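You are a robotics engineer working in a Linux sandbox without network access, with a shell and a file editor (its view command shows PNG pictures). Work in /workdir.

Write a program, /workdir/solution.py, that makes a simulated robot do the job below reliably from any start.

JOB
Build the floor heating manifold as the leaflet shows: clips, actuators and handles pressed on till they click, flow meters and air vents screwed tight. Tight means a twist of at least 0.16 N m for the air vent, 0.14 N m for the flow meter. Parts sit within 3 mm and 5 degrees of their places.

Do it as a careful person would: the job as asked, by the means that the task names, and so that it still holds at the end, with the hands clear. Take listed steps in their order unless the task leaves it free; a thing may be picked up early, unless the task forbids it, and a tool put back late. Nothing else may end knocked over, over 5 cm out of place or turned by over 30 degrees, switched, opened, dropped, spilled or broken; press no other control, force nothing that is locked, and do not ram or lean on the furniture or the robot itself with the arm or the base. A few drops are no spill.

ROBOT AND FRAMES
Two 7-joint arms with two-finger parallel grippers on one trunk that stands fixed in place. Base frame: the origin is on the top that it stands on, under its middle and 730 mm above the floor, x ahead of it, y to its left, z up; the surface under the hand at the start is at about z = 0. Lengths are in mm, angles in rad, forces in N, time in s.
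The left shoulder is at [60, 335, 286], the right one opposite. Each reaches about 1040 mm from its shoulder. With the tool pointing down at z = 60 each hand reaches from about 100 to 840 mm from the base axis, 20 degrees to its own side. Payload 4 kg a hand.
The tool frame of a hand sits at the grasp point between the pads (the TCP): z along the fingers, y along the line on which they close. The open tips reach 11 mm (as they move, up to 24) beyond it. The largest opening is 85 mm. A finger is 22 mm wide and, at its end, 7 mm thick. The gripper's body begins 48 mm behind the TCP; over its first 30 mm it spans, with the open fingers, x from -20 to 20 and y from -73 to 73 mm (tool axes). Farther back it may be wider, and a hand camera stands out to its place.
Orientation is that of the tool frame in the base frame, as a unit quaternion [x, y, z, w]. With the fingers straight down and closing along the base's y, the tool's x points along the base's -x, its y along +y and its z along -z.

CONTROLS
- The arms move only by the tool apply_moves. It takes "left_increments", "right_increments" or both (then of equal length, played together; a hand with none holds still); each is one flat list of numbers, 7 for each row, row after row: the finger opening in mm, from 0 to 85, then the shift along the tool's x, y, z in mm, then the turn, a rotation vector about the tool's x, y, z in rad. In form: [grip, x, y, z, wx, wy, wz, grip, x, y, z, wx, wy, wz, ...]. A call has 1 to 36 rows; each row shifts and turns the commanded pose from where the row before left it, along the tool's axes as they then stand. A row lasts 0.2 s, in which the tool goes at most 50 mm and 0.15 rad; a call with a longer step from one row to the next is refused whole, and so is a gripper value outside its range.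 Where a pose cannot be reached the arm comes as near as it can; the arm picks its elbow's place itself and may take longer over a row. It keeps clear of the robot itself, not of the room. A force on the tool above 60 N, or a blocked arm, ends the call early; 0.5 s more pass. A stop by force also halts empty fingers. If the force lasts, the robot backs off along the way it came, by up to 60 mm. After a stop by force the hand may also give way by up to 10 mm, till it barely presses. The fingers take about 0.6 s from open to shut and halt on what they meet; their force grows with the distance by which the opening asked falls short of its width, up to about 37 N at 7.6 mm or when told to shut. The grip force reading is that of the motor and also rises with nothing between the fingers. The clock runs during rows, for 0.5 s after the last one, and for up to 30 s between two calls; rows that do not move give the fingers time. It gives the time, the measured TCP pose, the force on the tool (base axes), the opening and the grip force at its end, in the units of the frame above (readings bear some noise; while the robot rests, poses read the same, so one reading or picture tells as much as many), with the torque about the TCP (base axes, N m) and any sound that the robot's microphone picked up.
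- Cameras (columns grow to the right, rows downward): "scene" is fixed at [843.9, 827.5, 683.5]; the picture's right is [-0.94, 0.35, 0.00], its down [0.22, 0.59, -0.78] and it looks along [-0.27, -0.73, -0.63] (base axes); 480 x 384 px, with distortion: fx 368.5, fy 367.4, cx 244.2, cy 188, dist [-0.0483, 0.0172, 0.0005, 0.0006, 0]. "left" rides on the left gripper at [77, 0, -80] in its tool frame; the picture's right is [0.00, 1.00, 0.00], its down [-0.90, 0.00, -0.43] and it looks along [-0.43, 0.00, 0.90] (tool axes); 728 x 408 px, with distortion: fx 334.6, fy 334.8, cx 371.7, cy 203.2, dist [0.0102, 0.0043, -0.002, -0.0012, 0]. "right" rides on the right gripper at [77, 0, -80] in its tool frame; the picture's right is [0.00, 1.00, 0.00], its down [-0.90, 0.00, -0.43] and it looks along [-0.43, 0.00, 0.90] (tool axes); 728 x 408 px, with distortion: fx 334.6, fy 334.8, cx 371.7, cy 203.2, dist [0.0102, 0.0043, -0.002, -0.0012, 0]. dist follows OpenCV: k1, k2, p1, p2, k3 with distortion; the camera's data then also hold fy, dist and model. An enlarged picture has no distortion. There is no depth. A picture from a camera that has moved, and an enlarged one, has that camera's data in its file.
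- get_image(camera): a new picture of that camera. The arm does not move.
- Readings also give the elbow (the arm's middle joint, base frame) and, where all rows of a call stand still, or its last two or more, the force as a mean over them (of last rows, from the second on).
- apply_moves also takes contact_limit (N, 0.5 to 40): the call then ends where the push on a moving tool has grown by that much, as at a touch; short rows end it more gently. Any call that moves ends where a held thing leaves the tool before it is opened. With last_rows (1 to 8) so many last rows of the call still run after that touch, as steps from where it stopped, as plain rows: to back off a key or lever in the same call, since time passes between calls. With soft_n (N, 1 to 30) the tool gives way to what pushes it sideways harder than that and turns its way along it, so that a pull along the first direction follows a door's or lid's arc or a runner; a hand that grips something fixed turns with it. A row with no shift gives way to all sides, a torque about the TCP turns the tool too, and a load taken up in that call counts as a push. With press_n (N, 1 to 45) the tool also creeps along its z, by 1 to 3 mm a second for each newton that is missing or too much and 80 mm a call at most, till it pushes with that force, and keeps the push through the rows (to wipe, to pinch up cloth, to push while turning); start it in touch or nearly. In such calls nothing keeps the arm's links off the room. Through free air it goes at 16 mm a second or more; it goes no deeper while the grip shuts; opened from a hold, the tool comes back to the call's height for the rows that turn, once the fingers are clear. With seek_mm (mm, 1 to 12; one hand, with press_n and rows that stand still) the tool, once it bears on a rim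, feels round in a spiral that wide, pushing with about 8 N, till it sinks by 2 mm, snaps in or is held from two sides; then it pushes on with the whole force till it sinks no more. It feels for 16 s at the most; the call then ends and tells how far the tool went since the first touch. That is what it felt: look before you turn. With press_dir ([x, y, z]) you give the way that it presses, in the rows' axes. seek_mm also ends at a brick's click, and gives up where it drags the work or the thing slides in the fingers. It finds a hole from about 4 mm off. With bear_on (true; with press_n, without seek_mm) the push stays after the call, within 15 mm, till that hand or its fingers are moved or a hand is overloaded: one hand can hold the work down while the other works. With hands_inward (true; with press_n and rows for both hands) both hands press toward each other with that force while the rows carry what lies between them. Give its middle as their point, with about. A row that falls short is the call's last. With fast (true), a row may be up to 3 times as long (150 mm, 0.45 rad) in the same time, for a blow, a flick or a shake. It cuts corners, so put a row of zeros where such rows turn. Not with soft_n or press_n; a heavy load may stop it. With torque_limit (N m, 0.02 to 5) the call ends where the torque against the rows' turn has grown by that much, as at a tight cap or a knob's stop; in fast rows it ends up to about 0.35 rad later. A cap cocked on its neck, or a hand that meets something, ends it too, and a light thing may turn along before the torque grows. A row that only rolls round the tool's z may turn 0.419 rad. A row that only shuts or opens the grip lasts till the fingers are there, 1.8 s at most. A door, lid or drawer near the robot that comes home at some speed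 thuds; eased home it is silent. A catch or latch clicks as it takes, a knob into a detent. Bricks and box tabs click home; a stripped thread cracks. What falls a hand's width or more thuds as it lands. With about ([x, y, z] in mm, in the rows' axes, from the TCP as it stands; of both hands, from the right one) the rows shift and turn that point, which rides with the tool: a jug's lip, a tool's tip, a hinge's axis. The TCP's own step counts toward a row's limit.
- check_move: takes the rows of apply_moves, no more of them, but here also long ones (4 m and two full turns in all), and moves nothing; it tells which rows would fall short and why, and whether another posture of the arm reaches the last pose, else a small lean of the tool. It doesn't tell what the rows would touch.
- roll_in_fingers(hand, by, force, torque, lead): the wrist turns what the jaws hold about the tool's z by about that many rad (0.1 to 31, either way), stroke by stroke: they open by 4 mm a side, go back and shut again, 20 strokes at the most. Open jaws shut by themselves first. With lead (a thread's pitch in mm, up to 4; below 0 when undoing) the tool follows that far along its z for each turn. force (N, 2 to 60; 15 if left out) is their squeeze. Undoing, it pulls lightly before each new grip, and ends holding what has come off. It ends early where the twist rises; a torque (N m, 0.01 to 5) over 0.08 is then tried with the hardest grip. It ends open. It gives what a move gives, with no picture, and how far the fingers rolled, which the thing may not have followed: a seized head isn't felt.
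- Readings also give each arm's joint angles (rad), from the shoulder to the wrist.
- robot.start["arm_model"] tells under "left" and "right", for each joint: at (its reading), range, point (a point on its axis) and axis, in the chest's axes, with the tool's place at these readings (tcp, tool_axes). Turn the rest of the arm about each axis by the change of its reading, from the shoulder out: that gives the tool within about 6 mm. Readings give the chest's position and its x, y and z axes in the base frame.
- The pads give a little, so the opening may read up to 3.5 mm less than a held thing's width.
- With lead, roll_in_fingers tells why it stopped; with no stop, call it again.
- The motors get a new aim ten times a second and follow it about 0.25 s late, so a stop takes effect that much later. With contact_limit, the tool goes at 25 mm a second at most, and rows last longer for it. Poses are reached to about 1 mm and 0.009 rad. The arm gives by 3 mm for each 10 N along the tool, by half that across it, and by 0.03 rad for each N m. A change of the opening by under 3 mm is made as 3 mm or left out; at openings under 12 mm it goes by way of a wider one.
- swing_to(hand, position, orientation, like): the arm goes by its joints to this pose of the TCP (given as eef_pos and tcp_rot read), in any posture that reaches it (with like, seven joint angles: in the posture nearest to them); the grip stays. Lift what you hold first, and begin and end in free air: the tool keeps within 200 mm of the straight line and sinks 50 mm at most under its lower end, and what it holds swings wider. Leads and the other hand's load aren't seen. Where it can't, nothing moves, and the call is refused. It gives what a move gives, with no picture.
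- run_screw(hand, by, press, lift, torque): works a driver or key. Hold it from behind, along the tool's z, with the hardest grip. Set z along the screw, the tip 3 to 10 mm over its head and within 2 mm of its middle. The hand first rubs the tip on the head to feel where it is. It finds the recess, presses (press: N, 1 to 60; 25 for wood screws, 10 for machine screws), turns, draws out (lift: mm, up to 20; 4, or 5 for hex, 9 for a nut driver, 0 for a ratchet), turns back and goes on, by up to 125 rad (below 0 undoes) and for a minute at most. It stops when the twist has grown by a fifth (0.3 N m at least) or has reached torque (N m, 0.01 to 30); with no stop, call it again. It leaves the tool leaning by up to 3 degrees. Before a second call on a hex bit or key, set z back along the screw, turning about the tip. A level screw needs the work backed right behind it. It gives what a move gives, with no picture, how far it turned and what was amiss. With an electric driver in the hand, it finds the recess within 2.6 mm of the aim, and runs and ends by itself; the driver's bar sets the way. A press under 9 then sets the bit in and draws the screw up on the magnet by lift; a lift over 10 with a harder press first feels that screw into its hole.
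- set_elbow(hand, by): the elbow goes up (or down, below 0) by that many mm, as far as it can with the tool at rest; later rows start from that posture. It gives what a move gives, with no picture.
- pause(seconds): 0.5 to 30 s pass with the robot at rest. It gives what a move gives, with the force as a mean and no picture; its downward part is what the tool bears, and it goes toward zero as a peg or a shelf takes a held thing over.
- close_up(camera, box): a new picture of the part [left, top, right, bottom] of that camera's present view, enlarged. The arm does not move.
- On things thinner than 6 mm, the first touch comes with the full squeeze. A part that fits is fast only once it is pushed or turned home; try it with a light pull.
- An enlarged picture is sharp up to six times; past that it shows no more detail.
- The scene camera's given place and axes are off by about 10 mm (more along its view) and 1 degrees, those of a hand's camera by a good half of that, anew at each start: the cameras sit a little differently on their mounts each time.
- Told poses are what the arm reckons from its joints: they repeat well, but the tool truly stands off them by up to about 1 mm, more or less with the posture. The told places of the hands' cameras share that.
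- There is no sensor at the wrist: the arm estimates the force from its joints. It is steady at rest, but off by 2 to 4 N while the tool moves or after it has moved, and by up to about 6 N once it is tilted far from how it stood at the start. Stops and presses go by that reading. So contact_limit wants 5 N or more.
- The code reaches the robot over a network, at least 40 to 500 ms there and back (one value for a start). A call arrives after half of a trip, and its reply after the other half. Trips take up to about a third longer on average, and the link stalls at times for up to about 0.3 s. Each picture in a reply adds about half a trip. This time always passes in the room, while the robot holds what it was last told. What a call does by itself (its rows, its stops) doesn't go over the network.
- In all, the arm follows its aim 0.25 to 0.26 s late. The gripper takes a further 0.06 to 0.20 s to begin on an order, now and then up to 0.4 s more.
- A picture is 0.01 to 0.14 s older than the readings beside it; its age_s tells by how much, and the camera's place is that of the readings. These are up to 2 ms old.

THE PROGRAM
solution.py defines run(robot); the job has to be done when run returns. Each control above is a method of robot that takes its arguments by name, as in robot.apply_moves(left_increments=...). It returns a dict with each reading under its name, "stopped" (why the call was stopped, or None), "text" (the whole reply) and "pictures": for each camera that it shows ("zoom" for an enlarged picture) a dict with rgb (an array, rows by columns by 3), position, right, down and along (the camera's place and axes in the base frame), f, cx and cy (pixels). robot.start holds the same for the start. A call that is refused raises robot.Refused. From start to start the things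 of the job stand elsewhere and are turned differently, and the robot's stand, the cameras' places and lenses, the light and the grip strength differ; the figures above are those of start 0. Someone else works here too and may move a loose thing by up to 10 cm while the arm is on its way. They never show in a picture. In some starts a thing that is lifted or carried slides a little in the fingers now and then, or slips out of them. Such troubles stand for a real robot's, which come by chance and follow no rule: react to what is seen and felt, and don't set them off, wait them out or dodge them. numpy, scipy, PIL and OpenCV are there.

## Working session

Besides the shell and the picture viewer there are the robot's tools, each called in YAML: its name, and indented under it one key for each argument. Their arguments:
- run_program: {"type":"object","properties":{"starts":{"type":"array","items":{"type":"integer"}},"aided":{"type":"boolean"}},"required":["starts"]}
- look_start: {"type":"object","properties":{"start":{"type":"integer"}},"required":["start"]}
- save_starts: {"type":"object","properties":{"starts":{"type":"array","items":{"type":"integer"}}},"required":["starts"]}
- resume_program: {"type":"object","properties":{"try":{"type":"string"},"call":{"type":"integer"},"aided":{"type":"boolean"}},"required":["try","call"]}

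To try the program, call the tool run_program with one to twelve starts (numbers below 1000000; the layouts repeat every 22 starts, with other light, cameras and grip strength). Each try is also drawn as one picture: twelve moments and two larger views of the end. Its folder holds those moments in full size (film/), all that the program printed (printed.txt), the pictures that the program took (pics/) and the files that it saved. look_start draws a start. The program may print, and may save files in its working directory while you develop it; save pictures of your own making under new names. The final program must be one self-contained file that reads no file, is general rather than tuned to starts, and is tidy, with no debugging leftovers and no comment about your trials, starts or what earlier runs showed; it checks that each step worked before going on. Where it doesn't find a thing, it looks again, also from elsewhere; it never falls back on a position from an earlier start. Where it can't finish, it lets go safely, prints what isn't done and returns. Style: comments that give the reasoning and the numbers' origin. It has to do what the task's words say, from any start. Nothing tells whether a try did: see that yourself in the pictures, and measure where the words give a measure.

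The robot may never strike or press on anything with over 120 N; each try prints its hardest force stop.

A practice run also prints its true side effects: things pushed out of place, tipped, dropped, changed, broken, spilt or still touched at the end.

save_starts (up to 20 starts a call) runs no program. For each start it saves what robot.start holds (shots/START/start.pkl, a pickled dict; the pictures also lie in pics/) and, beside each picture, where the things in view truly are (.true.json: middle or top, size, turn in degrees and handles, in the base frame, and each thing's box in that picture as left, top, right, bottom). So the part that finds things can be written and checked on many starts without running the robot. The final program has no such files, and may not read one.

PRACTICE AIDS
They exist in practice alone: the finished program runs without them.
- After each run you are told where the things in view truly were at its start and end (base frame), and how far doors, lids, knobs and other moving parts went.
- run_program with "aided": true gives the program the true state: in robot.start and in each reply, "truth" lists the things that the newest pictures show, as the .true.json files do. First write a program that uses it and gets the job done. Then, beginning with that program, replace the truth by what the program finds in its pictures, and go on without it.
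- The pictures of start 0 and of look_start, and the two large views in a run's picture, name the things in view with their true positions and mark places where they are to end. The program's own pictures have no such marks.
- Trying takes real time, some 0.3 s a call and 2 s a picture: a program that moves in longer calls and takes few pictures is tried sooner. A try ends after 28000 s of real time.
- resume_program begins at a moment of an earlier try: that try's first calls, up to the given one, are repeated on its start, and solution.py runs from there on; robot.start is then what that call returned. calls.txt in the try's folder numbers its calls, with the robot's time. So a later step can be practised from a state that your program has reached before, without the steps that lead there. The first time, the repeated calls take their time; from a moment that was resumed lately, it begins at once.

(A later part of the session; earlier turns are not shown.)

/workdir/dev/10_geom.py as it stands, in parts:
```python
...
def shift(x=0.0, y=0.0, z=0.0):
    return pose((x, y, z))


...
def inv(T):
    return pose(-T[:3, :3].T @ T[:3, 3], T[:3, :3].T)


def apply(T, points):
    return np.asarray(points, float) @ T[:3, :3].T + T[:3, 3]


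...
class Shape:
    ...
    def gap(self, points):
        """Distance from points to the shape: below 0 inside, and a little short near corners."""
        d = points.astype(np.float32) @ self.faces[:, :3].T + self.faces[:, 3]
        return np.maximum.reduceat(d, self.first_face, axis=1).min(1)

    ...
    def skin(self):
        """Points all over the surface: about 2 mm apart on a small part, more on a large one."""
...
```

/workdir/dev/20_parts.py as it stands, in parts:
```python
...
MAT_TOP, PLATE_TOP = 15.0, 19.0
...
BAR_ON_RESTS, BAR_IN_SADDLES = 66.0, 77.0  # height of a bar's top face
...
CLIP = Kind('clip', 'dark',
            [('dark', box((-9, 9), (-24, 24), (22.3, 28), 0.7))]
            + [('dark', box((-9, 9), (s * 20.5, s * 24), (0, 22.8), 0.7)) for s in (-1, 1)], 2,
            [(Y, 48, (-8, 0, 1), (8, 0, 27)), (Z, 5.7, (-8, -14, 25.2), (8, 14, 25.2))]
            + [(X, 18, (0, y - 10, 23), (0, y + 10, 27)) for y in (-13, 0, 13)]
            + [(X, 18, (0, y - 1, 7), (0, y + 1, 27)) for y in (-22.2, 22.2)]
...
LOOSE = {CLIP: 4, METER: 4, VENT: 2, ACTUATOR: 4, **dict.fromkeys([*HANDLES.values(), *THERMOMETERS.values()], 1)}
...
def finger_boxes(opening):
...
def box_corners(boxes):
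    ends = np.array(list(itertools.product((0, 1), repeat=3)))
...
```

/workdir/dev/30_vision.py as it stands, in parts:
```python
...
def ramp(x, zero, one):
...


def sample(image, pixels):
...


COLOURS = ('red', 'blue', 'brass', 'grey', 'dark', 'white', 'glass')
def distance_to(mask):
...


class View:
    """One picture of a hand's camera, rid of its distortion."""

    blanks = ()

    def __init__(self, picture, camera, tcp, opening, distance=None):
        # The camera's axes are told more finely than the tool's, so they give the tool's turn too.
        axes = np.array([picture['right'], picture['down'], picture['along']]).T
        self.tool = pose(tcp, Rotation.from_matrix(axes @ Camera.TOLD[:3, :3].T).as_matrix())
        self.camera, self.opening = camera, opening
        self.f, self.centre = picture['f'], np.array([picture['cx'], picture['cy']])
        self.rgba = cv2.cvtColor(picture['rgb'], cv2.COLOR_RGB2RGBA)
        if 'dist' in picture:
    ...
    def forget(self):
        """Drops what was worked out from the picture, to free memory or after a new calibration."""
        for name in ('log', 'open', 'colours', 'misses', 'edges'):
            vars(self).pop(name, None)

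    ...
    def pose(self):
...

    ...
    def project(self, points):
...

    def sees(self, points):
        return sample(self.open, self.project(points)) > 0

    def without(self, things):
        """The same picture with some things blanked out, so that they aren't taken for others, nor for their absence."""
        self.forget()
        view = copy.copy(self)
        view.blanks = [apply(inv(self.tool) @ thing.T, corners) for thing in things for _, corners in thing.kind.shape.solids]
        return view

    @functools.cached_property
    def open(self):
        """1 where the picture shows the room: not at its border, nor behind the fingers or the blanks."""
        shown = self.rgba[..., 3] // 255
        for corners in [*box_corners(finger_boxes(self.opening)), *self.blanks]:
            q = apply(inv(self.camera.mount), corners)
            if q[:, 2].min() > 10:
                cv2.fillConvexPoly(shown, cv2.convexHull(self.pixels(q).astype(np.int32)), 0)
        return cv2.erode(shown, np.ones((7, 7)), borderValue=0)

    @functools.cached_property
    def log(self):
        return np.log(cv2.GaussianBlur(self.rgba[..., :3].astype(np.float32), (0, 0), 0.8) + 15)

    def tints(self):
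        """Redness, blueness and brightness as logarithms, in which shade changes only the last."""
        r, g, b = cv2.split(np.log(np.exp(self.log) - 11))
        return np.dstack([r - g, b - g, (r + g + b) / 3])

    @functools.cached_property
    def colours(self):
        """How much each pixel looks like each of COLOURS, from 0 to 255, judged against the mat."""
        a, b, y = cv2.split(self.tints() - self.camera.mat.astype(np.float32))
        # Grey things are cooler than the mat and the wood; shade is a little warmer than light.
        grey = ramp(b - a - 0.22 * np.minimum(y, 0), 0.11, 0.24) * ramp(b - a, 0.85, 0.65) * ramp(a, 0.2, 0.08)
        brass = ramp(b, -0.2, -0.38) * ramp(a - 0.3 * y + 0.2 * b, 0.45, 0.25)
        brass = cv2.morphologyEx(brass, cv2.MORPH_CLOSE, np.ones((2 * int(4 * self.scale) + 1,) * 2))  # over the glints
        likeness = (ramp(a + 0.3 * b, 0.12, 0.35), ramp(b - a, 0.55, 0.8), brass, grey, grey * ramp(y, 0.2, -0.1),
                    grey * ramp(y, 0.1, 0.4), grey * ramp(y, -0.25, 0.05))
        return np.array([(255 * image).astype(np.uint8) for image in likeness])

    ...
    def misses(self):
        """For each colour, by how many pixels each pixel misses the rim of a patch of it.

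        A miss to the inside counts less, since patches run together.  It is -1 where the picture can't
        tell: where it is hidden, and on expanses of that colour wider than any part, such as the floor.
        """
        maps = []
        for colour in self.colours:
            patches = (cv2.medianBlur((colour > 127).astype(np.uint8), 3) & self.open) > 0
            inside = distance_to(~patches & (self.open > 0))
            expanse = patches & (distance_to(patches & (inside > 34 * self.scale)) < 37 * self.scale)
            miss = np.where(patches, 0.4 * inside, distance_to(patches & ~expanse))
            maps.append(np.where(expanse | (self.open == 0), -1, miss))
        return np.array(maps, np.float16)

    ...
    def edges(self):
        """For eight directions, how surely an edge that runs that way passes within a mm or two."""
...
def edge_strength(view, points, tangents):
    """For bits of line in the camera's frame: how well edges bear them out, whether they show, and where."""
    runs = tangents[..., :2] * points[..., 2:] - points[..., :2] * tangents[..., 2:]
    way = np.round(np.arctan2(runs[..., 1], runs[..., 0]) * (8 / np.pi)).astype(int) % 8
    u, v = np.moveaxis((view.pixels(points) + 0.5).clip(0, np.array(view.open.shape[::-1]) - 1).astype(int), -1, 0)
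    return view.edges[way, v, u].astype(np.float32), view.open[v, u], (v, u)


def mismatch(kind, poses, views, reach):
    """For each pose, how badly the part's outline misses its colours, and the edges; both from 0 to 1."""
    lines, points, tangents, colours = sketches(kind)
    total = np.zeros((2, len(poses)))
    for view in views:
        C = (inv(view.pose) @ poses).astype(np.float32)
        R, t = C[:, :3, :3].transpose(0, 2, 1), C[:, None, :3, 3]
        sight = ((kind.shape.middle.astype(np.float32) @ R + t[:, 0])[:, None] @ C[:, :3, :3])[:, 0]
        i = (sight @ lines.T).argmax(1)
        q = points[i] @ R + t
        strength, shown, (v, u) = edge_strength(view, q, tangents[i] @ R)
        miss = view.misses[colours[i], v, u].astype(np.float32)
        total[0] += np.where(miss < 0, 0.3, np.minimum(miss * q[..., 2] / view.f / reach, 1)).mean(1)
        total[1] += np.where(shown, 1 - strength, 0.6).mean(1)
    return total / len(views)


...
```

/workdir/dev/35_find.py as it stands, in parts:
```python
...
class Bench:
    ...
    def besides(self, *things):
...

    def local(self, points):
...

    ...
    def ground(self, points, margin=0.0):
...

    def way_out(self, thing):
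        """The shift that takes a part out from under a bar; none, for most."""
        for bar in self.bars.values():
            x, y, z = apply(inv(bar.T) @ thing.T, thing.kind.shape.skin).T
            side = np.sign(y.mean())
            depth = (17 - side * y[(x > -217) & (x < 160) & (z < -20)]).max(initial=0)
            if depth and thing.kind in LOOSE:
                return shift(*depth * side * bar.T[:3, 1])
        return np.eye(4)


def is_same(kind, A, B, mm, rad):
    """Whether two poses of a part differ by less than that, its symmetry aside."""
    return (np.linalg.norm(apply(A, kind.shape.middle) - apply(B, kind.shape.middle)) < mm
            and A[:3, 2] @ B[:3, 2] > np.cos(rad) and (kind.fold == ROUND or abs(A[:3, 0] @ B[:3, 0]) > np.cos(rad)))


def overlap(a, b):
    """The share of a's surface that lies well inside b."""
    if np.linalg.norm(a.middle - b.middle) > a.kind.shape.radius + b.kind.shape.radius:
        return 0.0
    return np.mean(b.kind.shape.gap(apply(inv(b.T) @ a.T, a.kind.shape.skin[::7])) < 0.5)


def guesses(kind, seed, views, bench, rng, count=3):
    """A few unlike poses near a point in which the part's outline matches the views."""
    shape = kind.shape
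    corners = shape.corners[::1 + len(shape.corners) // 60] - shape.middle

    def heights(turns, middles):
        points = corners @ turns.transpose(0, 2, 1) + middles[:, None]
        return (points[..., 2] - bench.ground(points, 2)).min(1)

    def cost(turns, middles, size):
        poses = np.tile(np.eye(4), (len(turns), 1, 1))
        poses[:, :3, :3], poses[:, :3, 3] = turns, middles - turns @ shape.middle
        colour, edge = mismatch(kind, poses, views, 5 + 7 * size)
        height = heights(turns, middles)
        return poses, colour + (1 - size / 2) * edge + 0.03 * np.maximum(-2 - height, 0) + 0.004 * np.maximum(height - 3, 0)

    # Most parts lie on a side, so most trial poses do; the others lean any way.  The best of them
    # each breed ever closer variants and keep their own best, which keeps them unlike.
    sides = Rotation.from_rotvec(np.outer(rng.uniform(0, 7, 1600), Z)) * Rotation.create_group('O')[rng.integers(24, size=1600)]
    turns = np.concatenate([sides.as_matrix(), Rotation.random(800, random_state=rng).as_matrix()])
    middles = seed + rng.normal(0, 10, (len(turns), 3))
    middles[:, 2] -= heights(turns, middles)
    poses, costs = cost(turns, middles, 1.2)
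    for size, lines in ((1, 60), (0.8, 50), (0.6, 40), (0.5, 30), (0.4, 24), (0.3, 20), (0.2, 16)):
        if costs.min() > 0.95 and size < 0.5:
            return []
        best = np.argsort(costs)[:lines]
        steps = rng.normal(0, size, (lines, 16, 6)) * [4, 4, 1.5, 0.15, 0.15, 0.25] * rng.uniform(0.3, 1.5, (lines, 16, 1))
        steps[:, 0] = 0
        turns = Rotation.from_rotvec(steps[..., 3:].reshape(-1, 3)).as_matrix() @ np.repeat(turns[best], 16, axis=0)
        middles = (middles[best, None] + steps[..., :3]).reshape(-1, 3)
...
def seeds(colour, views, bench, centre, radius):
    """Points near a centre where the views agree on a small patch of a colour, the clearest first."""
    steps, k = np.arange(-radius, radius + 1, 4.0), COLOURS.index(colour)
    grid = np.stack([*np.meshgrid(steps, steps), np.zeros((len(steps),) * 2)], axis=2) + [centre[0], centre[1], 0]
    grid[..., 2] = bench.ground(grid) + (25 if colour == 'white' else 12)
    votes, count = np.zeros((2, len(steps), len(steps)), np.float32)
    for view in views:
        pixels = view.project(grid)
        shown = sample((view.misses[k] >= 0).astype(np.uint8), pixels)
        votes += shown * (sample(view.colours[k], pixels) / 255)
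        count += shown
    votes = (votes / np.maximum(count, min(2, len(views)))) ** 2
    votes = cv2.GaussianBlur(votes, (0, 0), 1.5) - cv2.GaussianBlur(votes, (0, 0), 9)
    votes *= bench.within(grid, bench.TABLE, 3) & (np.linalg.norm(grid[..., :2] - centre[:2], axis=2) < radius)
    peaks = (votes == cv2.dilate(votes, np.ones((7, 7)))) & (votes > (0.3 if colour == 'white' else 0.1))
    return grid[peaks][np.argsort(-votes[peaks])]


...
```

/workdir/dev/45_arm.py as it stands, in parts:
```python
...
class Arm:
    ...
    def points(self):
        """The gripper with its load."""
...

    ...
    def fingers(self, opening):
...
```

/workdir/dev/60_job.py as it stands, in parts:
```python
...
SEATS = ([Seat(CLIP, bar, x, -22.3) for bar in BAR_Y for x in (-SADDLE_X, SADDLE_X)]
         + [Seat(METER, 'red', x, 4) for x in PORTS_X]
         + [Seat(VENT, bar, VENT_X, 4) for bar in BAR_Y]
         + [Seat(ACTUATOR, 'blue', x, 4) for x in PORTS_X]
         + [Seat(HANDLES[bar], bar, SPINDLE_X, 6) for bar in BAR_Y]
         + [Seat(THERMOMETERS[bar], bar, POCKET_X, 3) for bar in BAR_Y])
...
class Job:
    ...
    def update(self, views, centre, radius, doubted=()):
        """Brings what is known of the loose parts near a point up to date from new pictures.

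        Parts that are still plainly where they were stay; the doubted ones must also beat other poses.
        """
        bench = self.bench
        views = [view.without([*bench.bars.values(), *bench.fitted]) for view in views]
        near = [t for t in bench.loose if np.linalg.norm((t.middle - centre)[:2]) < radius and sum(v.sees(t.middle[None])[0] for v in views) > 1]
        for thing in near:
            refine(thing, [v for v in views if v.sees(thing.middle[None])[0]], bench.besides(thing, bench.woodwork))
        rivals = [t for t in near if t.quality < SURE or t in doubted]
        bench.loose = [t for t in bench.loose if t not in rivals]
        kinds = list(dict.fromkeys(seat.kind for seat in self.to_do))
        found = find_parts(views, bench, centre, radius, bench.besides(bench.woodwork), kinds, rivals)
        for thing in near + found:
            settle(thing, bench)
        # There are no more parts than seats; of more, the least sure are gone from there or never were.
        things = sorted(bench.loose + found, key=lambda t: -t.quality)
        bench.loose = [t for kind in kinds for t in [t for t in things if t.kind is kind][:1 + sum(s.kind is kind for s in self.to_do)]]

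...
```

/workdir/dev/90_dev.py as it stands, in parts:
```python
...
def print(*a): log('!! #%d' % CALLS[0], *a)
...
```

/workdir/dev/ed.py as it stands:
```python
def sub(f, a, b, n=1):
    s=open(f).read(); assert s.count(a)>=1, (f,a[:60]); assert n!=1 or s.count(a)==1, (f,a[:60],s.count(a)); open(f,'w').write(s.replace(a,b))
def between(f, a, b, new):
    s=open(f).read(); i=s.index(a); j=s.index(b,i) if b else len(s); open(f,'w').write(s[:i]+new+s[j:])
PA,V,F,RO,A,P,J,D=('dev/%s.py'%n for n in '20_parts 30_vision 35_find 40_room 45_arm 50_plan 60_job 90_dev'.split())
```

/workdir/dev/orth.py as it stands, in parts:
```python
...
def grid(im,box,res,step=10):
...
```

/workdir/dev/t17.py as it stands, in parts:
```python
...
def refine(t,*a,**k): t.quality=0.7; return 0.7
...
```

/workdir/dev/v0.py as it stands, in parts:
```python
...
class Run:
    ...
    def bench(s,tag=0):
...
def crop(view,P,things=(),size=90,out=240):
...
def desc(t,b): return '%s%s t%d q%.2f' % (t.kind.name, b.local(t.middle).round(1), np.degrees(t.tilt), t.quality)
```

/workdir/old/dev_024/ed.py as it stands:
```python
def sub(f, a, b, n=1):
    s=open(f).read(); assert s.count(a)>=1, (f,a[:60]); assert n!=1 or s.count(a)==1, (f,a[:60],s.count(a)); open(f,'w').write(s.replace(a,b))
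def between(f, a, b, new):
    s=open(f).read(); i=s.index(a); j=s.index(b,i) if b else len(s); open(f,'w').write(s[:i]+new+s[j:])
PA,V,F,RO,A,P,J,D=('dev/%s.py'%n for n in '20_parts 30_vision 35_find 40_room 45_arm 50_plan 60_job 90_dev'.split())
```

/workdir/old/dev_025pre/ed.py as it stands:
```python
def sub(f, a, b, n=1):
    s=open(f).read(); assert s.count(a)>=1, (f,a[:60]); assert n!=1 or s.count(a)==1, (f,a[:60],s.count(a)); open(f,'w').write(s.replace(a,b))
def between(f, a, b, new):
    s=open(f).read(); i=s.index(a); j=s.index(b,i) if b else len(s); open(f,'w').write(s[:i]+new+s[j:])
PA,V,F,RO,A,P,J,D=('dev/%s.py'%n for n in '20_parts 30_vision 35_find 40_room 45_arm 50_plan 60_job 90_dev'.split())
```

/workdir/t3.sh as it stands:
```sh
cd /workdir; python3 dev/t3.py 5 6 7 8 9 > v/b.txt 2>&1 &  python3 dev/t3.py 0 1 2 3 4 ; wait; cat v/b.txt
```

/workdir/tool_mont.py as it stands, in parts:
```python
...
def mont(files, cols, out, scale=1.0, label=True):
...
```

View /workdir/v/m1.png

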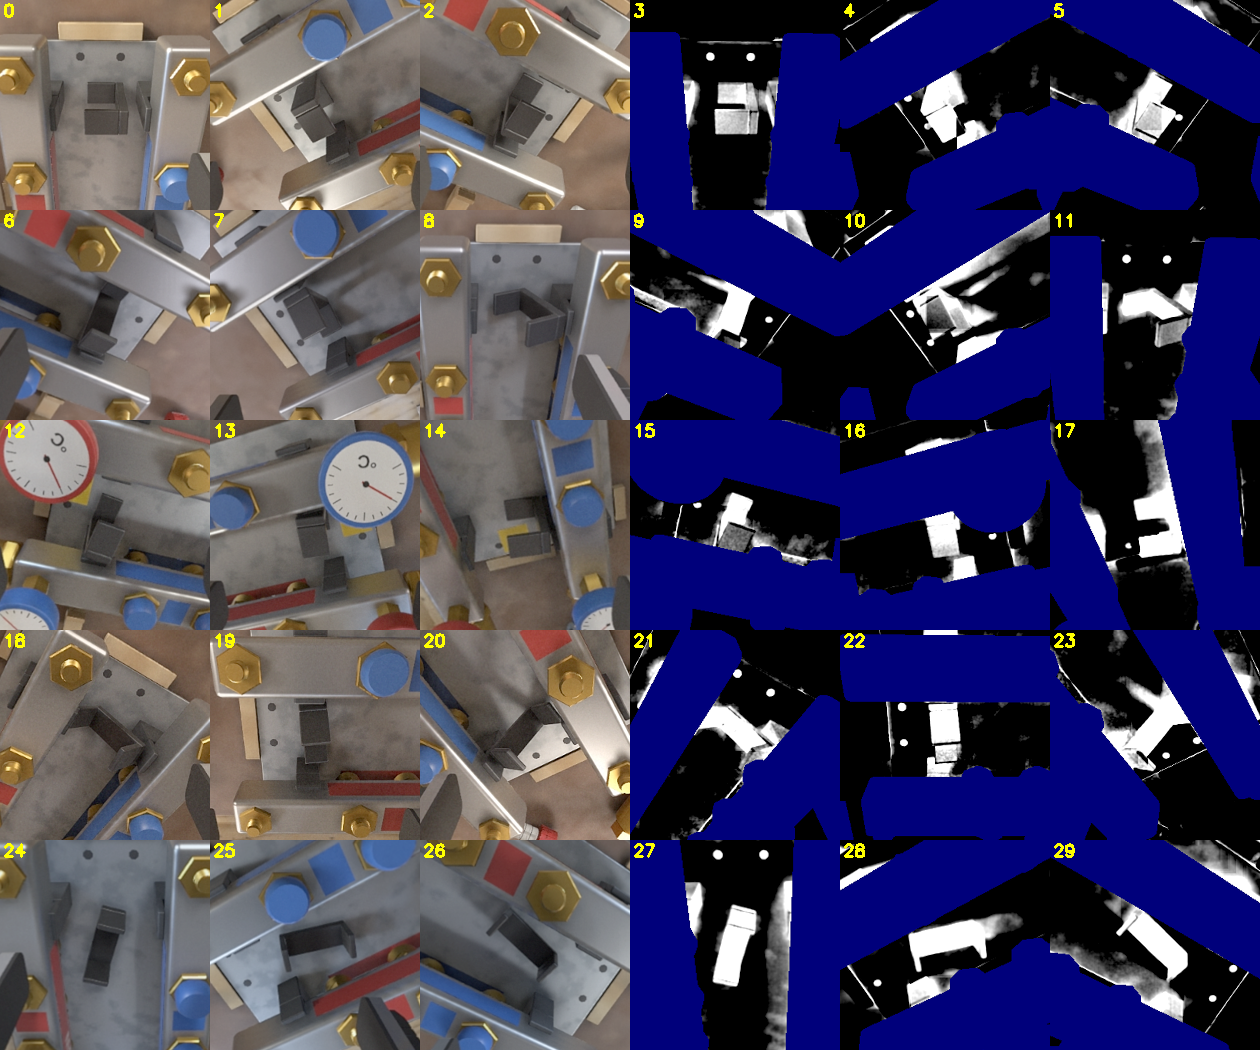

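```bash
cd /workdir && cat dev/10_geom.py | sed -n 60,139p; cat dev/t20.py
```

```text
def tip_onto(a, b):
    """The shortest turn that takes direction a to direction b."""
    axis = np.cross(a, b)
    if np.linalg.norm(axis) < 1e-9:
        axis = np.cross(a, [0.3, 0.5, 0.8])
    return turn(unit(axis), angle_between(a, b))


def polyline(corners, least=0):
    """Evenly spaced points along straight lines through some corners: at most 5 mm apart, and at least so many."""
    marks = np.cumsum([0, *np.linalg.norm(np.diff(corners, axis=0), axis=1) + 1e-6])
    along = np.linspace(0, marks[-1], int(max(marks[-1] / 5, least)) + 2)
    return np.column_stack([np.interp(along, marks, coordinate) for coordinate in np.transpose(corners)])


def box(xs, ys, zs, edge=0.0):
    """Corner points of a box whose edges are rounded with the radius edge."""
    lo, hi = np.sort([xs, ys, zs], axis=1).T
    signs = np.array(list(itertools.product((-1, 1), repeat=3)))
    corners = (lo + hi) / 2 + signs * ((hi - lo) / 2 - edge)
    if not edge:
        return corners
    octant = unit([v for v in itertools.product((0, 1), repeat=3) if any(v)])
    return (corners[:, None] + edge * signs[:, None] * octant).reshape(-1, 3)


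def lathe(profile, at=(0, 0), sides=24, phase=0.0):
    """Corner points of a solid turned about an upright axis; profile is a list of (radius, z)."""
    a = phase + np.arange(sides) * 2 * np.pi / sides
    return np.array([(at[0] + r * np.cos(t), at[1] + r * np.sin(t), z) for r, z in profile for t in a])


def hexagon(across_flats, zs, at=(0, 0), phase=np.pi / 6):
    return lathe([(across_flats / np.sqrt(3), z) for z in zs], at, 6, phase)


class Shape:
    """A union of convex solids, each given as (colour, corner points).

    A solid of colour None hides things and takes up room, but its outline isn't looked for.
    """

    def __init__(self, solids):
        self.solids = solids
        self.colours = [colour for colour, _ in solids]
        self.corners = np.vstack([points for _, points in solids])
        self.first_corner = np.cumsum([0] + [len(points) for _, points in solids])
        faces = [np.unique(ConvexHull(points).equations.round(5), axis=0) for _, points in solids]
        self.faces = np.vstack(faces).astype(np.float32)
        self.first_face = np.cumsum([0] + [len(f) for f in faces])[:-1]
        self.middle = (self.corners.min(0) + self.corners.max(0)) / 2
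        self.radius = np.linalg.norm(self.corners - self.middle, axis=1).max()

    def cast(self, origin, rays):
        """For each ray, the multiple of it at which it meets the shape (inf: never) and the solid."""
        slope = rays.astype(np.float32) @ self.faces[:, :3].T
        slope[slope == 0] = 1e-9
        t = -(self.faces @ np.append(origin, 1).astype(np.float32)) / slope
        enter = np.maximum.reduceat(np.where(slope < 0, t, -np.inf), self.first_face, axis=1)
        leave = np.minimum.reduceat(np.where(slope > 0, t, np.inf), self.first_face, axis=1)
        enter[(enter > leave) | (enter < 0)] = np.inf
        return enter.min(1), np.where(np.isfinite(enter.min(1)), enter.argmin(1), -1)

    def gap(self, points):
        """Distance from points to the shape: below 0 inside, and a little short near corners."""
        d = points.astype(np.float32) @ self.faces[:, :3].T + self.faces[:, 3]
        return np.maximum.reduceat(d, self.first_face, axis=1).min(1)

    def skin(self):
        """Points all over the surface: about 2 mm apart on a small part, more on a large one."""
        found, step = [], max(2.0, self.radius / 45)
        for _, corners in self.solids:
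            for triangle in corners[ConvexHull(corners).simplices]:
                lengths = np.linalg.norm(triangle - np.roll(triangle, 1, axis=0), axis=1)
                a, b, c = np.roll(triangle, -(lengths.argmin() + 1), axis=0)
                s, t = np.meshgrid(*(np.linspace(0, 1, int(length / step) + 2) for length in (lengths.max(), lengths.min())))
                found.append(a + s.reshape(-1, 1) * (b - a + t.reshape(-1, 1) * (c - b)))
        found = np.vstack([self.corners] + found)
        return found[np.unique((found / step).round(), axis=0, return_index=True)[1]]
# how often can the planner take a part that lies in or beside the manifold?
exec(open('dev/v0.py').read())
START=pickle.load(open(sorted(glob.glob('shots/*/start.pkl'))[0],'rb'))
class Fake: start=START
r=Run(sys.argv[1]); rng=np.random.default_rng(int(sys.argv[2]))
def setup(n):
    b=r.bench(0); j=Job(Fake()); j.bench=b; b.loose=[]
    for c in BAR_Y: b.bars[c].T=b.frame@shift(0,BAR_Y[c],77)
    b.fitted=[Thing(s.kind,j.home(s)) for s in SEATS[:n]]; j.to_do=SEATS[n:]; b.reserved=(-280,220),(LANE,130)
    for a in j.arms: a.to_leaflet=inv(b.furniture[-1].T@turn(X,SHEET_SLOPE))
    return j,b
def drop(kind,b,x0,ys):
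    while True:
        ups=np.vstack([Z,-Z]) if not len(kind.sides) or rng.random()<0.15 else kind.sides
        up=ups[rng.integers(len(ups))]
        if kind in THERMOMETERS.values(): up=-Z if rng.random()<0.3 else kind.ready[0]
        T=turn(Z,rng.uniform(0,7))@tip_onto(up,Z)@shift(*-kind.shape.middle)
        x,y=x0+rng.normal(0,35),rng.uniform(*ys); T=raised(T,-apply(T,kind.shape.corners)[:,2].min())
        for z in (15,19):
            t=Thing(kind,b.frame@shift(x,y,z+0.3)@T)
            if all(o.kind.shape.gap(apply(inv(o.T)@t.T,kind.shape.skin)).min()>0 for o in b.fixed): return t,(x,y)
if __name__=='__main__':
  for ys in ((-30,30),(-95,-55),(-200,-100)):
    for n in (1,4,5,7,8,9,10,12,13,14,15,16,17):
        j,b=setup(n); seat=SEATS[n]; res=[]; t0=time.time()
        for k in range(10):
            t,xy=drop(seat.kind,b,seat.x,ys); b.loose=[t]; p=Planner(b,j.arms,t)
            ok='T' if j.top_picks(p,seat) else 'm' if p.next_move(t.middle) else 'r' if p.rough_move(0) else '-'; res.append(ok)
        print(ys,seat,'%.0fs'%(time.time()-t0),''.join(sorted(res)),flush=True)
```

```bash
cd /workdir && for s in 16 17 18 19; do grep -B3 -A2 "slipped out" runs/024_start$s/log.txt | grep "^!!\|update\|== \|put \|low_way" | cut -c1-150; echo; done
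```

```text
== #237 mount clip at 110 mm on the return bar (cpu 81, pics 67, 1060 s, sim 575)
!! #238 clip at 110 mm on the return bar: the clip slipped out of the fingers
  #246 update [-113.6 -128.3] clip[-136.5 -122.5   24. ] t90 q0.60
== #246 fetch clip at 110 mm on the return bar (cpu 86, pics 70, 1088 s, sim 592)
!! #391 flow meter at 25 mm on the flow bar: the flow meter slipped out of the fingers
  #399 update [-199.1 -158.4] flow meter[-199.5 -158.3   43. ] t0 q0.69; red handle[-282.8 -213.2   23.5] t90 q0.82; blue handle[-343.2 -227.1   23.5]
== #399 fetch flow meter at 25 mm on the flow bar (cpu 116, pics 104, 1955 s, sim 1018)
== #642 mount actuator at 25 mm on the return bar (cpu 156, pics 159, 4111 s, sim 2000)
!! #644 actuator at 25 mm on the return bar: the actuator slipped out of the fingers
  #652 update [ -16.3 -140.1] actuator[ -57.4 -151.1   40. ] t0 q0.78; blue handle[-68.2  -1.6  43. ] t127 q0.37
== #652 fetch actuator at 25 mm on the return bar (cpu 158, pics 162, 4143 s, sim 2022)
!! #747 actuator at -75 mm on the return bar: the actuator slipped out of the fingers
  #755 update [-379.6  -80.7] actuator[-380.1  -79.5   40. ] t0 q0.80; blue handle[-342.7 -227.4   23.5] t90 q0.85
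== #755 fetch actuator at -75 mm on the return bar (cpu 175, pics 187, 4489 s, sim 2239)

  put [-422.6  -86.    42.3] lean 60 tilt 0
!! #259 clip at 110 mm on the return bar: the clip has shifted in the fingers
!! #260 clip at 110 mm on the return bar: the clip slipped out of the fingers
  #268 update [-408.1  -71.7] clip[-425.2  -38.1   29. ] t0 q0.72; actuator[-445.8   16.9   33.8] t89 q0.71; actuator[-390.9   83.2   34. ] t89 q0.52
== #268 fetch clip at 110 mm on the return bar (cpu 89, pics 75, 1121 s, sim 601)

  put [-398.9  -99.9   39.9] lean 59 tilt 0
!! #195 clip at 110 mm on the flow bar: the clip has shifted in the fingers
!! #196 clip at 110 mm on the flow bar: the clip slipped out of the fingers
  #204 update [-318.2  -64.3] clip[-285.5  -84.5   29. ] t180 q0.67; clip[-268.1 -124.3   24. ] t90 q0.61; actuator[-379.3    0.4   40. ] t0 q0.76; ac
== #204 fetch clip at 110 mm on the flow bar (cpu 83, pics 59, 959 s, sim 511)
  put [254.4 -48.4  49.6] lean 60 tilt 0
!! #545 air vent at 145 mm on the return bar: the air vent slipped out of the fingers
  #553 update [239.6 -39.6] air vent[213.4 -31.5  30. ] t89 q0.75; blue thermometer[ 244.8 -191.4   36.3] t0 q0.74
== #553 fetch air vent at 145 mm on the return bar (cpu 142, pics 143, 3764 s, sim 1748)
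== #697 mount actuator at -25 mm on the return bar (cpu 173, pics 176, 4500 s, sim 2169)
!! #698 actuator at -25 mm on the return bar: the actuator has shifted in the fingers
!! #699 actuator at -25 mm on the return bar: the actuator slipped out of the fingers
  #707 update [-301.5 -124.9] actuator[-297.5 -166.9   34. ] t90 q0.78; blue handle[-395.9 -191.7   23.5] t90 q0.82
== #707 fetch actuator at -25 mm on the return bar (cpu 174, pics 179, 4522 s, sim 2186)
!! #719 actuator at -25 mm on the return bar: the actuator slipped out of the fingers
  #727 update [-486.1   -6.9] actuator[-483.6    4.5   19. ] t90 q0.75; red handle[-461.7 -163.6    8.5] t90 q0.82
== #727 fetch actuator at -25 mm on the return bar (cpu 180, pics 186, 4577 s, sim 2228)
!! #746 actuator at -25 mm on the return bar: the actuator slipped out of the fingers
  #754 update [-299.8  -20.5] actuator[-300.   -19.7   40. ] t0 q0.80; actuator[-297.1 -166.6   34. ] t89 q0.77
== #754 fetch actuator at -25 mm on the return bar (cpu 185, pics 192, 4668 s, sim 2292)
!! #761 actuator at -25 mm on the return bar: the actuator has shifted in the fingers
!! #762 actuator at -25 mm on the return bar: the actuator slipped out of the fingers
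  #770 update [-300.1  -20. ] actuator[-299.2  -20.5   40. ] t0 q0.78; actuator[-297.5 -166.9   34. ] t90 q0.76
== #770 fetch actuator at -25 mm on the return bar (cpu 188, pics 196, 4713 s, sim 2323)

  put [-217.2 -149.9   62.2] lean 56 tilt 0
!! #263 flow meter at 75 mm on the flow bar: the flow meter slipped out of the fingers
  #271 update [-199.6 -143.3] flow meter[-163.6 -114.3   26.3] t96 q0.80; air vent[-149.8  -16.1   25.3] t73 q0.41; actuator[-290.4  -31.9   40. ] t0 
== #271 fetch flow meter at 75 mm on the flow bar (cpu 108, pics 74, 1164 s, sim 611)
!! #500 air vent at 145 mm on the flow bar: the air vent slipped out of the fingers
  #508 update [342.9  45.4] air vent[344.7  45.2  30. ] t89 q0.71; air vent[412.7  52.3  18.3] t130 q0.75
== #508 fetch air vent at 145 mm on the flow bar (cpu 154, pics 132, 3095 s, sim 1455)
  put [294.9   0.   50.5] lean 55 tilt 0
!! #572 air vent at 145 mm on the return bar: the air vent slipped out of the fingers
```

```bash
cd /workdir && cp -r dev old/dev_026pre && python3 - <<'E'
exec(open('dev/ed.py').read())
sub(V,"    blanks = ()\n","    known = ()  # things that are known to be in it\n")
sub(V,"('log', 'open', 'colours', 'misses', 'edges')","('log', 'open', 'backdrop', 'colours', 'misses', 'edges')")
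between(V,"    def sees(self, points):","    @functools.cached_property\n    def log(self):",'''    def sees(self, points):
        pixels = self.project(points)
        return (sample(self.open, pixels) > 0) & (sample(self.backdrop[0], pixels) < points[..., 2] + 6)

    def among(self, things):
        """The same picture, with some things known: they hide what is below them, and account for their colours."""
        self.forget()
        view = copy.copy(self)
        view.known = things
        return view

    def paint(self, image, in_tool, value):
        q = apply(inv(self.camera.mount), in_tool)
        if q[:, 2].min() > 10:
            cv2.fillConvexPoly(image, cv2.convexHull(self.pixels(q).astype(np.int32)), value)

    @functools.cached_property
    def open(self):
        """1 where the picture shows the room: not at its border, nor behind the fingers."""
        shown = self.rgba[..., 3] // 255
        for corners in box_corners(finger_boxes(self.opening)):
            self.paint(shown, corners, 0)
        return cv2.erode(shown, np.ones((7, 7)), borderValue=0)

    @functools.cached_property
    def backdrop(self):
        """For each pixel that shows a known solid, the height of that solid's top, and its colour as a bit."""
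        tops, bits = np.full(self.open.shape, -1000, np.int16), np.zeros(self.open.shape, np.uint8)
        solids = [(apply(thing.T, corners), colour or 'grey') for thing in self.known for colour, corners in thing.kind.shape.solids]
        for corners, colour in sorted(solids, key=lambda solid: solid[0][:, 2].max()):
            for image, value in ((tops, int(corners[:, 2].max())), (bits, 1 << COLOURS.index(colour))):
                self.paint(image, apply(inv(self.tool), corners), value)
        return cv2.dilate(tops, np.ones((5, 5))), bits

''')
between(V,"        likeness = (ramp(a + 0.3 * b","        return np.array([(255 * image)",'''        dark = ramp(y, 0.2, -0.1)
        if self.known:  # grey metal in shade is as dark as a clip, but shade is wider
            dip = cv2.morphologyEx(y, cv2.MORPH_BLACKHAT, np.ones((2 * int(12 * self.scale) + 1,) * 2))
            dark = np.where(self.backdrop[1] > 0, ramp(dip, 0.15, 0.5), dark)
        likeness = (ramp(a + 0.3 * b, 0.12, 0.35), ramp(b - a, 0.55, 0.8), brass, grey, grey * dark,
                    grey * ramp(y, 0.1, 0.4), grey * ramp(y, -0.25, 0.05))
''')
between(V,"        A miss to the inside counts less","    @functools.cached_property\n    def edges",'''        A miss to the inside counts less, since patches run together.  It is -1 where the picture can't tell:
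        behind the fingers, on known things of that colour, and on expanses of it wider than any part.
        """
        maps, (tops, bits) = [], self.backdrop
        for k, colour in enumerate(self.colours):
            taken = (bits == 1 << k) | (COLOURS[k] in ('white', 'glass')) & (bits == 1 << COLOURS.index('grey')) & (tops > PLATE_TOP + 5)
            free = (self.open > 0) & (cv2.dilate(taken.astype(np.uint8), np.ones((7, 7))) == 0)
            patches = (cv2.medianBlur((colour > 127).astype(np.uint8), 3) > 0) & free
            inside = distance_to(~patches & free)
            expanse = patches & (distance_to(patches & (inside > 34 * self.scale)) < 37 * self.scale)
            miss = np.where(patches, 0.4 * inside, distance_to(patches & ~expanse))
            maps.append(np.where(expanse | ~free, -1, miss))
        return np.array(maps, np.float16)

''')
sub(V,"    return view.edges[way, v, u].astype(np.float32), view.open[v, u], (v, u)",
"""    heights = points @ view.pose[2, :3].astype(np.float32) + view.pose[2, 3]
    return view.edges[way, v, u].astype(np.float32), (view.open[v, u] > 0) & (view.backdrop[0][v, u] < heights + 6), (v, u)""")
sub(V,"total[0] += np.where(miss < 0, 0.3,","total[0] += np.where((miss < 0) | ~shown, 0.3,")
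sub(J,"views = [view.without([*bench.bars.values(), *bench.fitted]) for view in views]","views = [view.among([bench.plate, *bench.bars.values(), *bench.fitted]) for view in views]")
# seeds on top of the bars too
sub(F,"""    grid[..., 2] = bench.ground(grid) + (25 if colour == 'white' else 12)
""","""    grid[..., 2] = np.where(bench.over_bar(grid), BAR_IN_SADDLES, bench.ground(grid)) + (25 if colour == 'white' else 12)
""")
sub(F,"shown = sample((view.misses[k] >= 0).astype(np.uint8), pixels)","shown = sample((view.misses[k] >= 0).astype(np.uint8), pixels) * view.sees(grid)")
between(F,"    def way_out(self, thing):","def is_same(",'''    def over_bar(self, points, reach=18):
        found = np.zeros(points.shape[:-1], bool)
        for bar in self.bars.values():
            x, y, _ = np.moveaxis(apply(inv(bar.T), points), -1, 0)
            found |= (x > -217) & (x < 160) & (np.abs(y) < reach)
        return found

    def way_out(self, thing):
        """The shift that takes a part out from under a bar; none, for most."""
        for bar in self.bars.values():
            x, y, z = apply(inv(bar.T) @ thing.T, thing.kind.shape.skin).T
            under = (x > -217) & (x < 160) & (np.abs(y) < 17) & (z < -26)
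            if under.any() and thing.kind in LOOSE:
                side = np.sign(y.mean())
                return shift(*(17 - side * y[under]).max() * side * bar.T[:3, 1])
        return np.eye(4)


''')
sub(F,"""    corners = shape.corners[::1 + len(shape.corners) // 60] - shape.middle
""","""    corners = shape.corners[::1 + len(shape.corners) // 60] - shape.middle
    lift = max(seed[2] - MAT_TOP - 25, 0)  # on a bar, it may hang down its sides or lie on its ports
""")
sub(F,"0.004 * np.maximum(height - 3, 0)","0.004 * np.maximum(height - 3 - 1.5 * lift, 0)")
sub(F,"    middles[:, 2] -= heights(turns, middles)\n","    middles[:, 2] += lift * rng.uniform(0.7, 1.5, len(turns)) - heights(turns, middles)\n")
E
cat > dev/t27.py <<'E'
# finder on the looks after drops: RUN start:tag ...
exec(open('dev/v0.py').read())
def again(r,tag,radius=160):
    b=r.bench(tag); f=[f for f in r.fits if f['what']=='update' and f['tags'][-1]==tag and 'centre' in f][0]
    vs=[r.view(t) for t in f['tags']]
    j=Job.__new__(Job); j.bench=b; j.to_do=[SEATS[i] for i in b.S['to_do']]
    t0=time.time(); j.update(vs,f['centre'],radius)
    return b,vs,[t for t in b.loose if np.linalg.norm((t.middle-f['centre'])[:2])<radius],time.time()-t0
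if __name__=='__main__':
    CASES=[(1,424,(109,-4,43)),(3,469,(106,-6,47)),(6,541,(-107,-13,43)),(7,314,(105,-2,46)),(9,483,(76,5,33)),(8,314,(-165,78,29)),(0,660,(-110,48,95)),(4,573,(-110,48,75))]
    ims=[]
    for s,tag,p in CASES:
        r=Run('025_start%d'%s); b,vs,ts,dt=again(r,tag); P=apply(b.frame,p)
        ts.sort(key=lambda t:np.linalg.norm(t.middle-P)); print(s,p,'%.0fs'%dt,'; '.join(desc(t,b) for t in ts),flush=True)
        ims+=[crop(v,P,ts,130,210) for v in vs]
    mont(ims,6,'v/m1.png',1)
E
OMP_NUM_THREADS=1 python3 dev/t27.py
```

```text
1 (109, -4, 43) 4s flow meter[239.6  19.6  43. ] t0 q0.77
3 (106, -6, 47) 3s clip[106.2  -5.9  45.7] t115 q0.60; blue handle[ -3.2 -17.   73.6] t98 q0.53
6 (-107, -13, 43) 3s clip[-30.7  72.4  33.1] t15 q0.43; clip[ 14.4 -15.4  42.2] t83 q0.47
7 (105, -2, 46) 2s clip[105.3  -3.   48.9] t125 q0.49; flow meter[209.  -68.7  26.3] t96 q0.72; air vent[236.   35.2  30. ] t89 q0.59
9 (76, 5, 33) 2s flow meter[219.5  -0.5  43. ] t0 q0.68; flow meter[201.7 -92.3  26.3] t96 q0.72
8 (-165, 78, 29) 2s clip[-164.6   77.3   29. ] t180 q0.53; actuator[-340.    61.4   34. ] t89 q0.60; actuator[-323.3  -25.5   34. ] t90 q0.69
0 (-110, 48, 95) 3s clip[-107.3   42.8   70.4] t17 q0.62; clip[-32.2  72.1  22.3] t26 q0.54; blue thermometer[-101.   -97.8   23.2] t171 q0.43
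4 (-110, 48, 75) 3s clip[-109.5   47.6   69.6] t0 q0.58; clip[-147.3   60.2   34.5] t165 q0.35; blue thermometer[-139.9  -54.4   98.9] t38 q0.41; blue handle[-136.8  -68.2   90.1] t157 q0.36
```

View /workdir/v/m1.png

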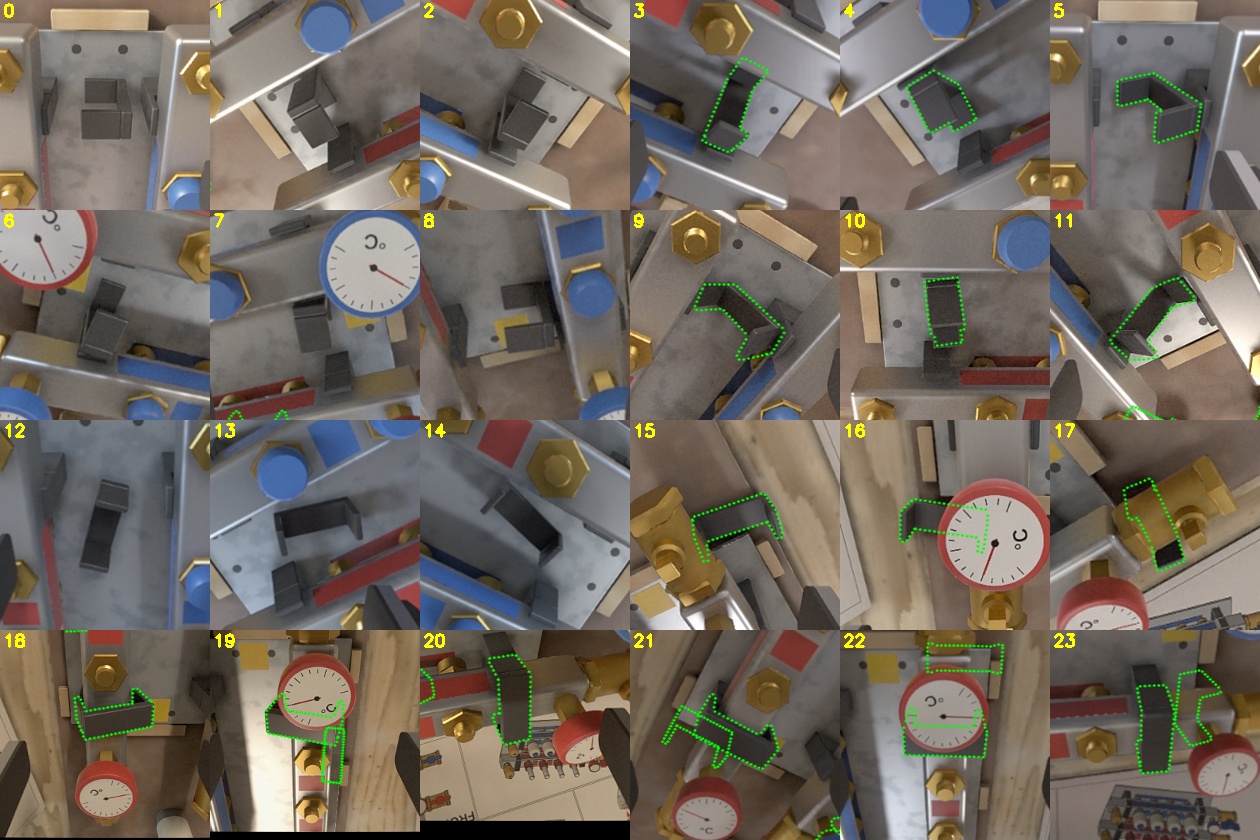

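```bash
cd /workdir && cat > dev/t28.py <<'E'
exec(open('dev/t27.py').read().split("if __name__")[0])
CASES=[(1,424,(109,-4,43)),(6,541,(-107,-13,43)),(9,483,(76,5,33))]; ims=[]
for s,tag,p in CASES:
    r=Run('025_start%d'%s); b=r.bench(tag); f=[f for f in r.fits if f['what']=='update' and f['tags'][-1]==tag and 'centre' in f][0]
    vs=[r.view(t).among([b.plate,*b.bars.values(),*b.fitted]) for t in f['tags']]; P=apply(b.frame,p)
    print(s,p,b.local(seeds('dark',vs,b,f['centre'],160)).round().tolist())
    for k in range(3):
        g=guesses(CLIP,P*[1,1,0]+27*Z,vs,b,np.random.default_rng(k)); 
        print('   ',[(mismatch(CLIP,t.T[None],vs,6)[:,0].round(2).tolist(),refine(t,vs,b.besides(b.woodwork)) and desc(t,b)) for t in g])
    for v in vs:
        m=v.misses[4].astype('f4'); v2=copy.copy(v); v2.rgba=np.dstack([v.colours[4],(m<0)*np.uint8(80),(v.backdrop[0]>40)*np.uint8(120),v.open]); ims.append(crop(v2,P,(),150,210))
    ims+=[crop(v,P,g[:1],150,210) for v in vs]
mont(ims,6,'v/m1.png',1)
E
OMP_NUM_THREADS=1 python3 dev/t28.py
```

```text
1 (109, -4, 43) [[109.0, -8.0, 27.0]]
    [([0.16, 0.1], 'clip[108.5  -4.4  42.7] t89 q0.70'), ([0.21, 0.19], 'clip[108.5  -5.   42.9] t91 q0.55')]
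    [([0.16, 0.11], 'clip[108.5  -4.4  42.7] t89 q0.70'), ([0.19, 0.2], 'clip[108.5  -4.9  42.9] t91 q0.55')]
    [([0.15, 0.12], 'clip[108.5  -4.4  42.7] t89 q0.70'), ([0.22, 0.2], 'clip[107.4  -4.5  42.9] t90 q0.51')]
6 (-107, -13, 43) [[-106.0, -12.0, 27.0], [-264.0, -28.0, 27.0], [-140.0, -12.0, 27.0], [27.0, -20.0, 27.0], [-47.0, -26.0, 27.0]]
    [([0.2, 0.23], 'clip[-107.1  -13.7   41.7] t89 q0.59'), ([0.22, 0.25], 'clip[-107.   -13.8   42. ] t89 q0.53')]
    [([0.19, 0.22], 'clip[-107.2  -13.7   41.7] t89 q0.61'), ([0.23, 0.24], 'clip[-107.   -13.8   42. ] t89 q0.51')]
    [([0.21, 0.21], 'clip[-107.2  -13.7   41.7] t89 q0.61'), ([0.23, 0.25], 'clip[-107.   -13.8   42. ] t89 q0.53')]
9 (76, 5, 33) [[75.0, 5.0, 27.0], [-45.0, -27.0, 27.0]]
    [([0.1, 0.05], 'clip[75.4  5.5 32. ] t179 q0.81')]
    [([0.1, 0.04], 'clip[75.4  5.5 32. ] t179 q0.81')]
    [([0.09, 0.06], 'clip[75.4  5.5 32. ] t179 q0.81')]
```

View /workdir/v/m1.png

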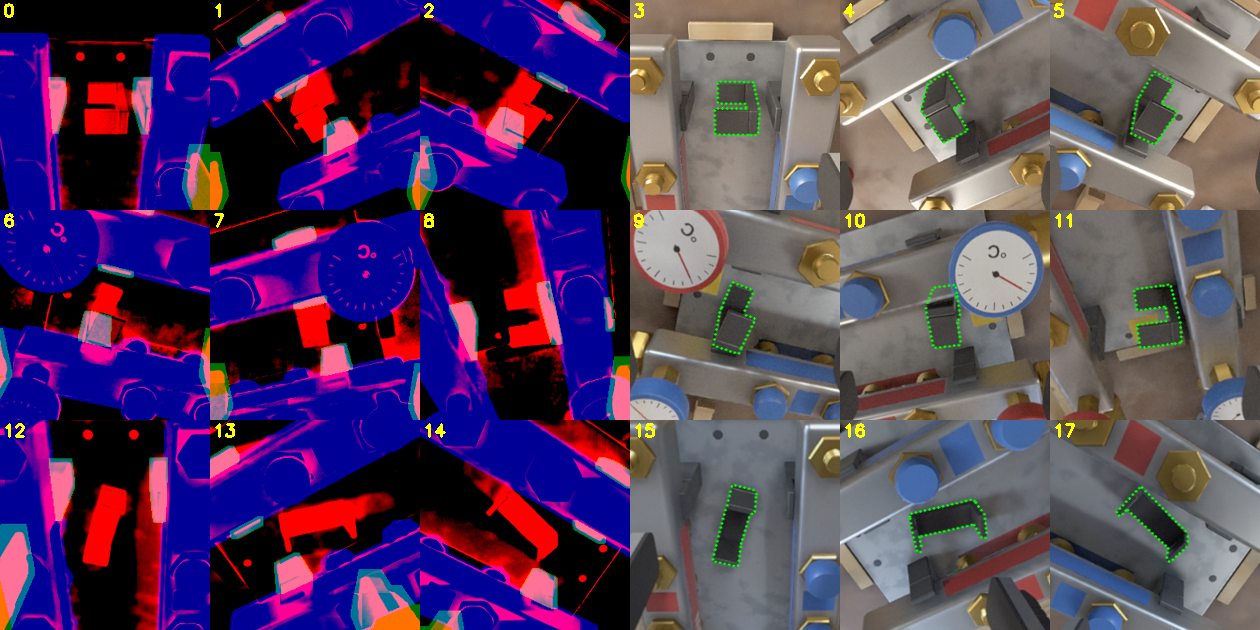

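```bash
cd /workdir && python3 - <<'E'
exec(open('dev/ed.py').read())
between(F,"def overlap(a, b):","def guesses(",'''def overlap(a, b):
    """The share of a's surface that lies in b: well inside it, or also on its surface if b may be the same part."""
    if np.linalg.norm(a.middle - b.middle) > a.kind.shape.radius + b.kind.shape.radius:
        return 0.0
    return np.mean(b.kind.shape.gap(apply(inv(b.T) @ a.T, a.kind.shape.skin[::7])) < (0.5 if b.kind in LOOSE else -1.8))


''')
sub(F,"    def over_bar(self, points, reach=18):","    def over_bar(self, points):")
sub(F,"(np.abs(y) < reach)","(np.abs(y) < 18)")
E
OMP_NUM_THREADS=1 python3 dev/t27.py; cat dev/t3.sh; ls dev
```

```text
1 (109, -4, 43) 4s clip[108.5  -4.4  42.7] t89 q0.70; flow meter[239.6  19.6  43. ] t0 q0.77
3 (106, -6, 47) 2s clip[106.2  -5.9  45.7] t115 q0.60; blue handle[ -3.2 -17.   73.6] t98 q0.53
6 (-107, -13, 43) 3s clip[-107.1  -13.7   41.7] t89 q0.61; clip[ 14.4 -15.4  42.2] t83 q0.47
7 (105, -2, 46) 2s clip[105.3  -3.   48.9] t125 q0.49; flow meter[209.  -68.7  26.3] t96 q0.72; air vent[236.   35.2  30. ] t89 q0.59
9 (76, 5, 33) 2s clip[75.4  5.5 32. ] t179 q0.81; flow meter[219.5  -0.5  43. ] t0 q0.68; flow meter[201.7 -92.3  26.3] t96 q0.72
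8 (-165, 78, 29) 2s clip[-164.6   77.3   29. ] t180 q0.53; actuator[-340.    61.4   34. ] t89 q0.60; actuator[-323.3  -25.5   34. ] t90 q0.69
0 (-110, 48, 95) 3s clip[-107.3   42.8   70.4] t17 q0.62; clip[-32.2  72.1  22.3] t26 q0.54; blue thermometer[-101.   -97.8   23.2] t171 q0.43
4 (-110, 48, 75) 3s clip[-109.5   47.6   69.6] t0 q0.58; clip[-147.3   60.2   34.5] t165 q0.35; blue thermometer[-139.9  -54.4   98.9] t38 q0.41; blue handle[-136.8  -68.2   90.1] t157 q0.36
00_head.py
10_geom.py
20_parts.py
30_vision.py
35_find.py
40_room.py
45_arm.py
50_plan.py
60_job.py
90_dev.py
ba.py
ba2.py
base0.py
c1.py
c2.py
cal.pkl
cal0.pkl
col.pkl
d1.py
d2.py
d3.py
d4.py
dimfit.py
e1.py
e2.py
e3.py
e4.py
ed.py
found0.pkl
found1.pkl
found2.pkl
found3.pkl
found4.pkl
found5.pkl
found6.pkl
found7.pkl
found8.pkl
found9.pkl
orth.py
st1.py
t0.py
t1.py
t10.py
t11.py
t12.py
t13.py
t14.py
t15.py
t16.py
t17.py
t18.py
t19.py
t2.py
t20.py
t21.py
t22.py
t23.py
t24.py
t25.py
t26.py
t27.py
t28.py
t3.py
t4.py
t5.py
t6.py
t6b.py
t7.py
t8.py
t9.py
v0.py
views0.pkl
x0.py
x1.pycat: dev/t3.sh: No such file or directory
```

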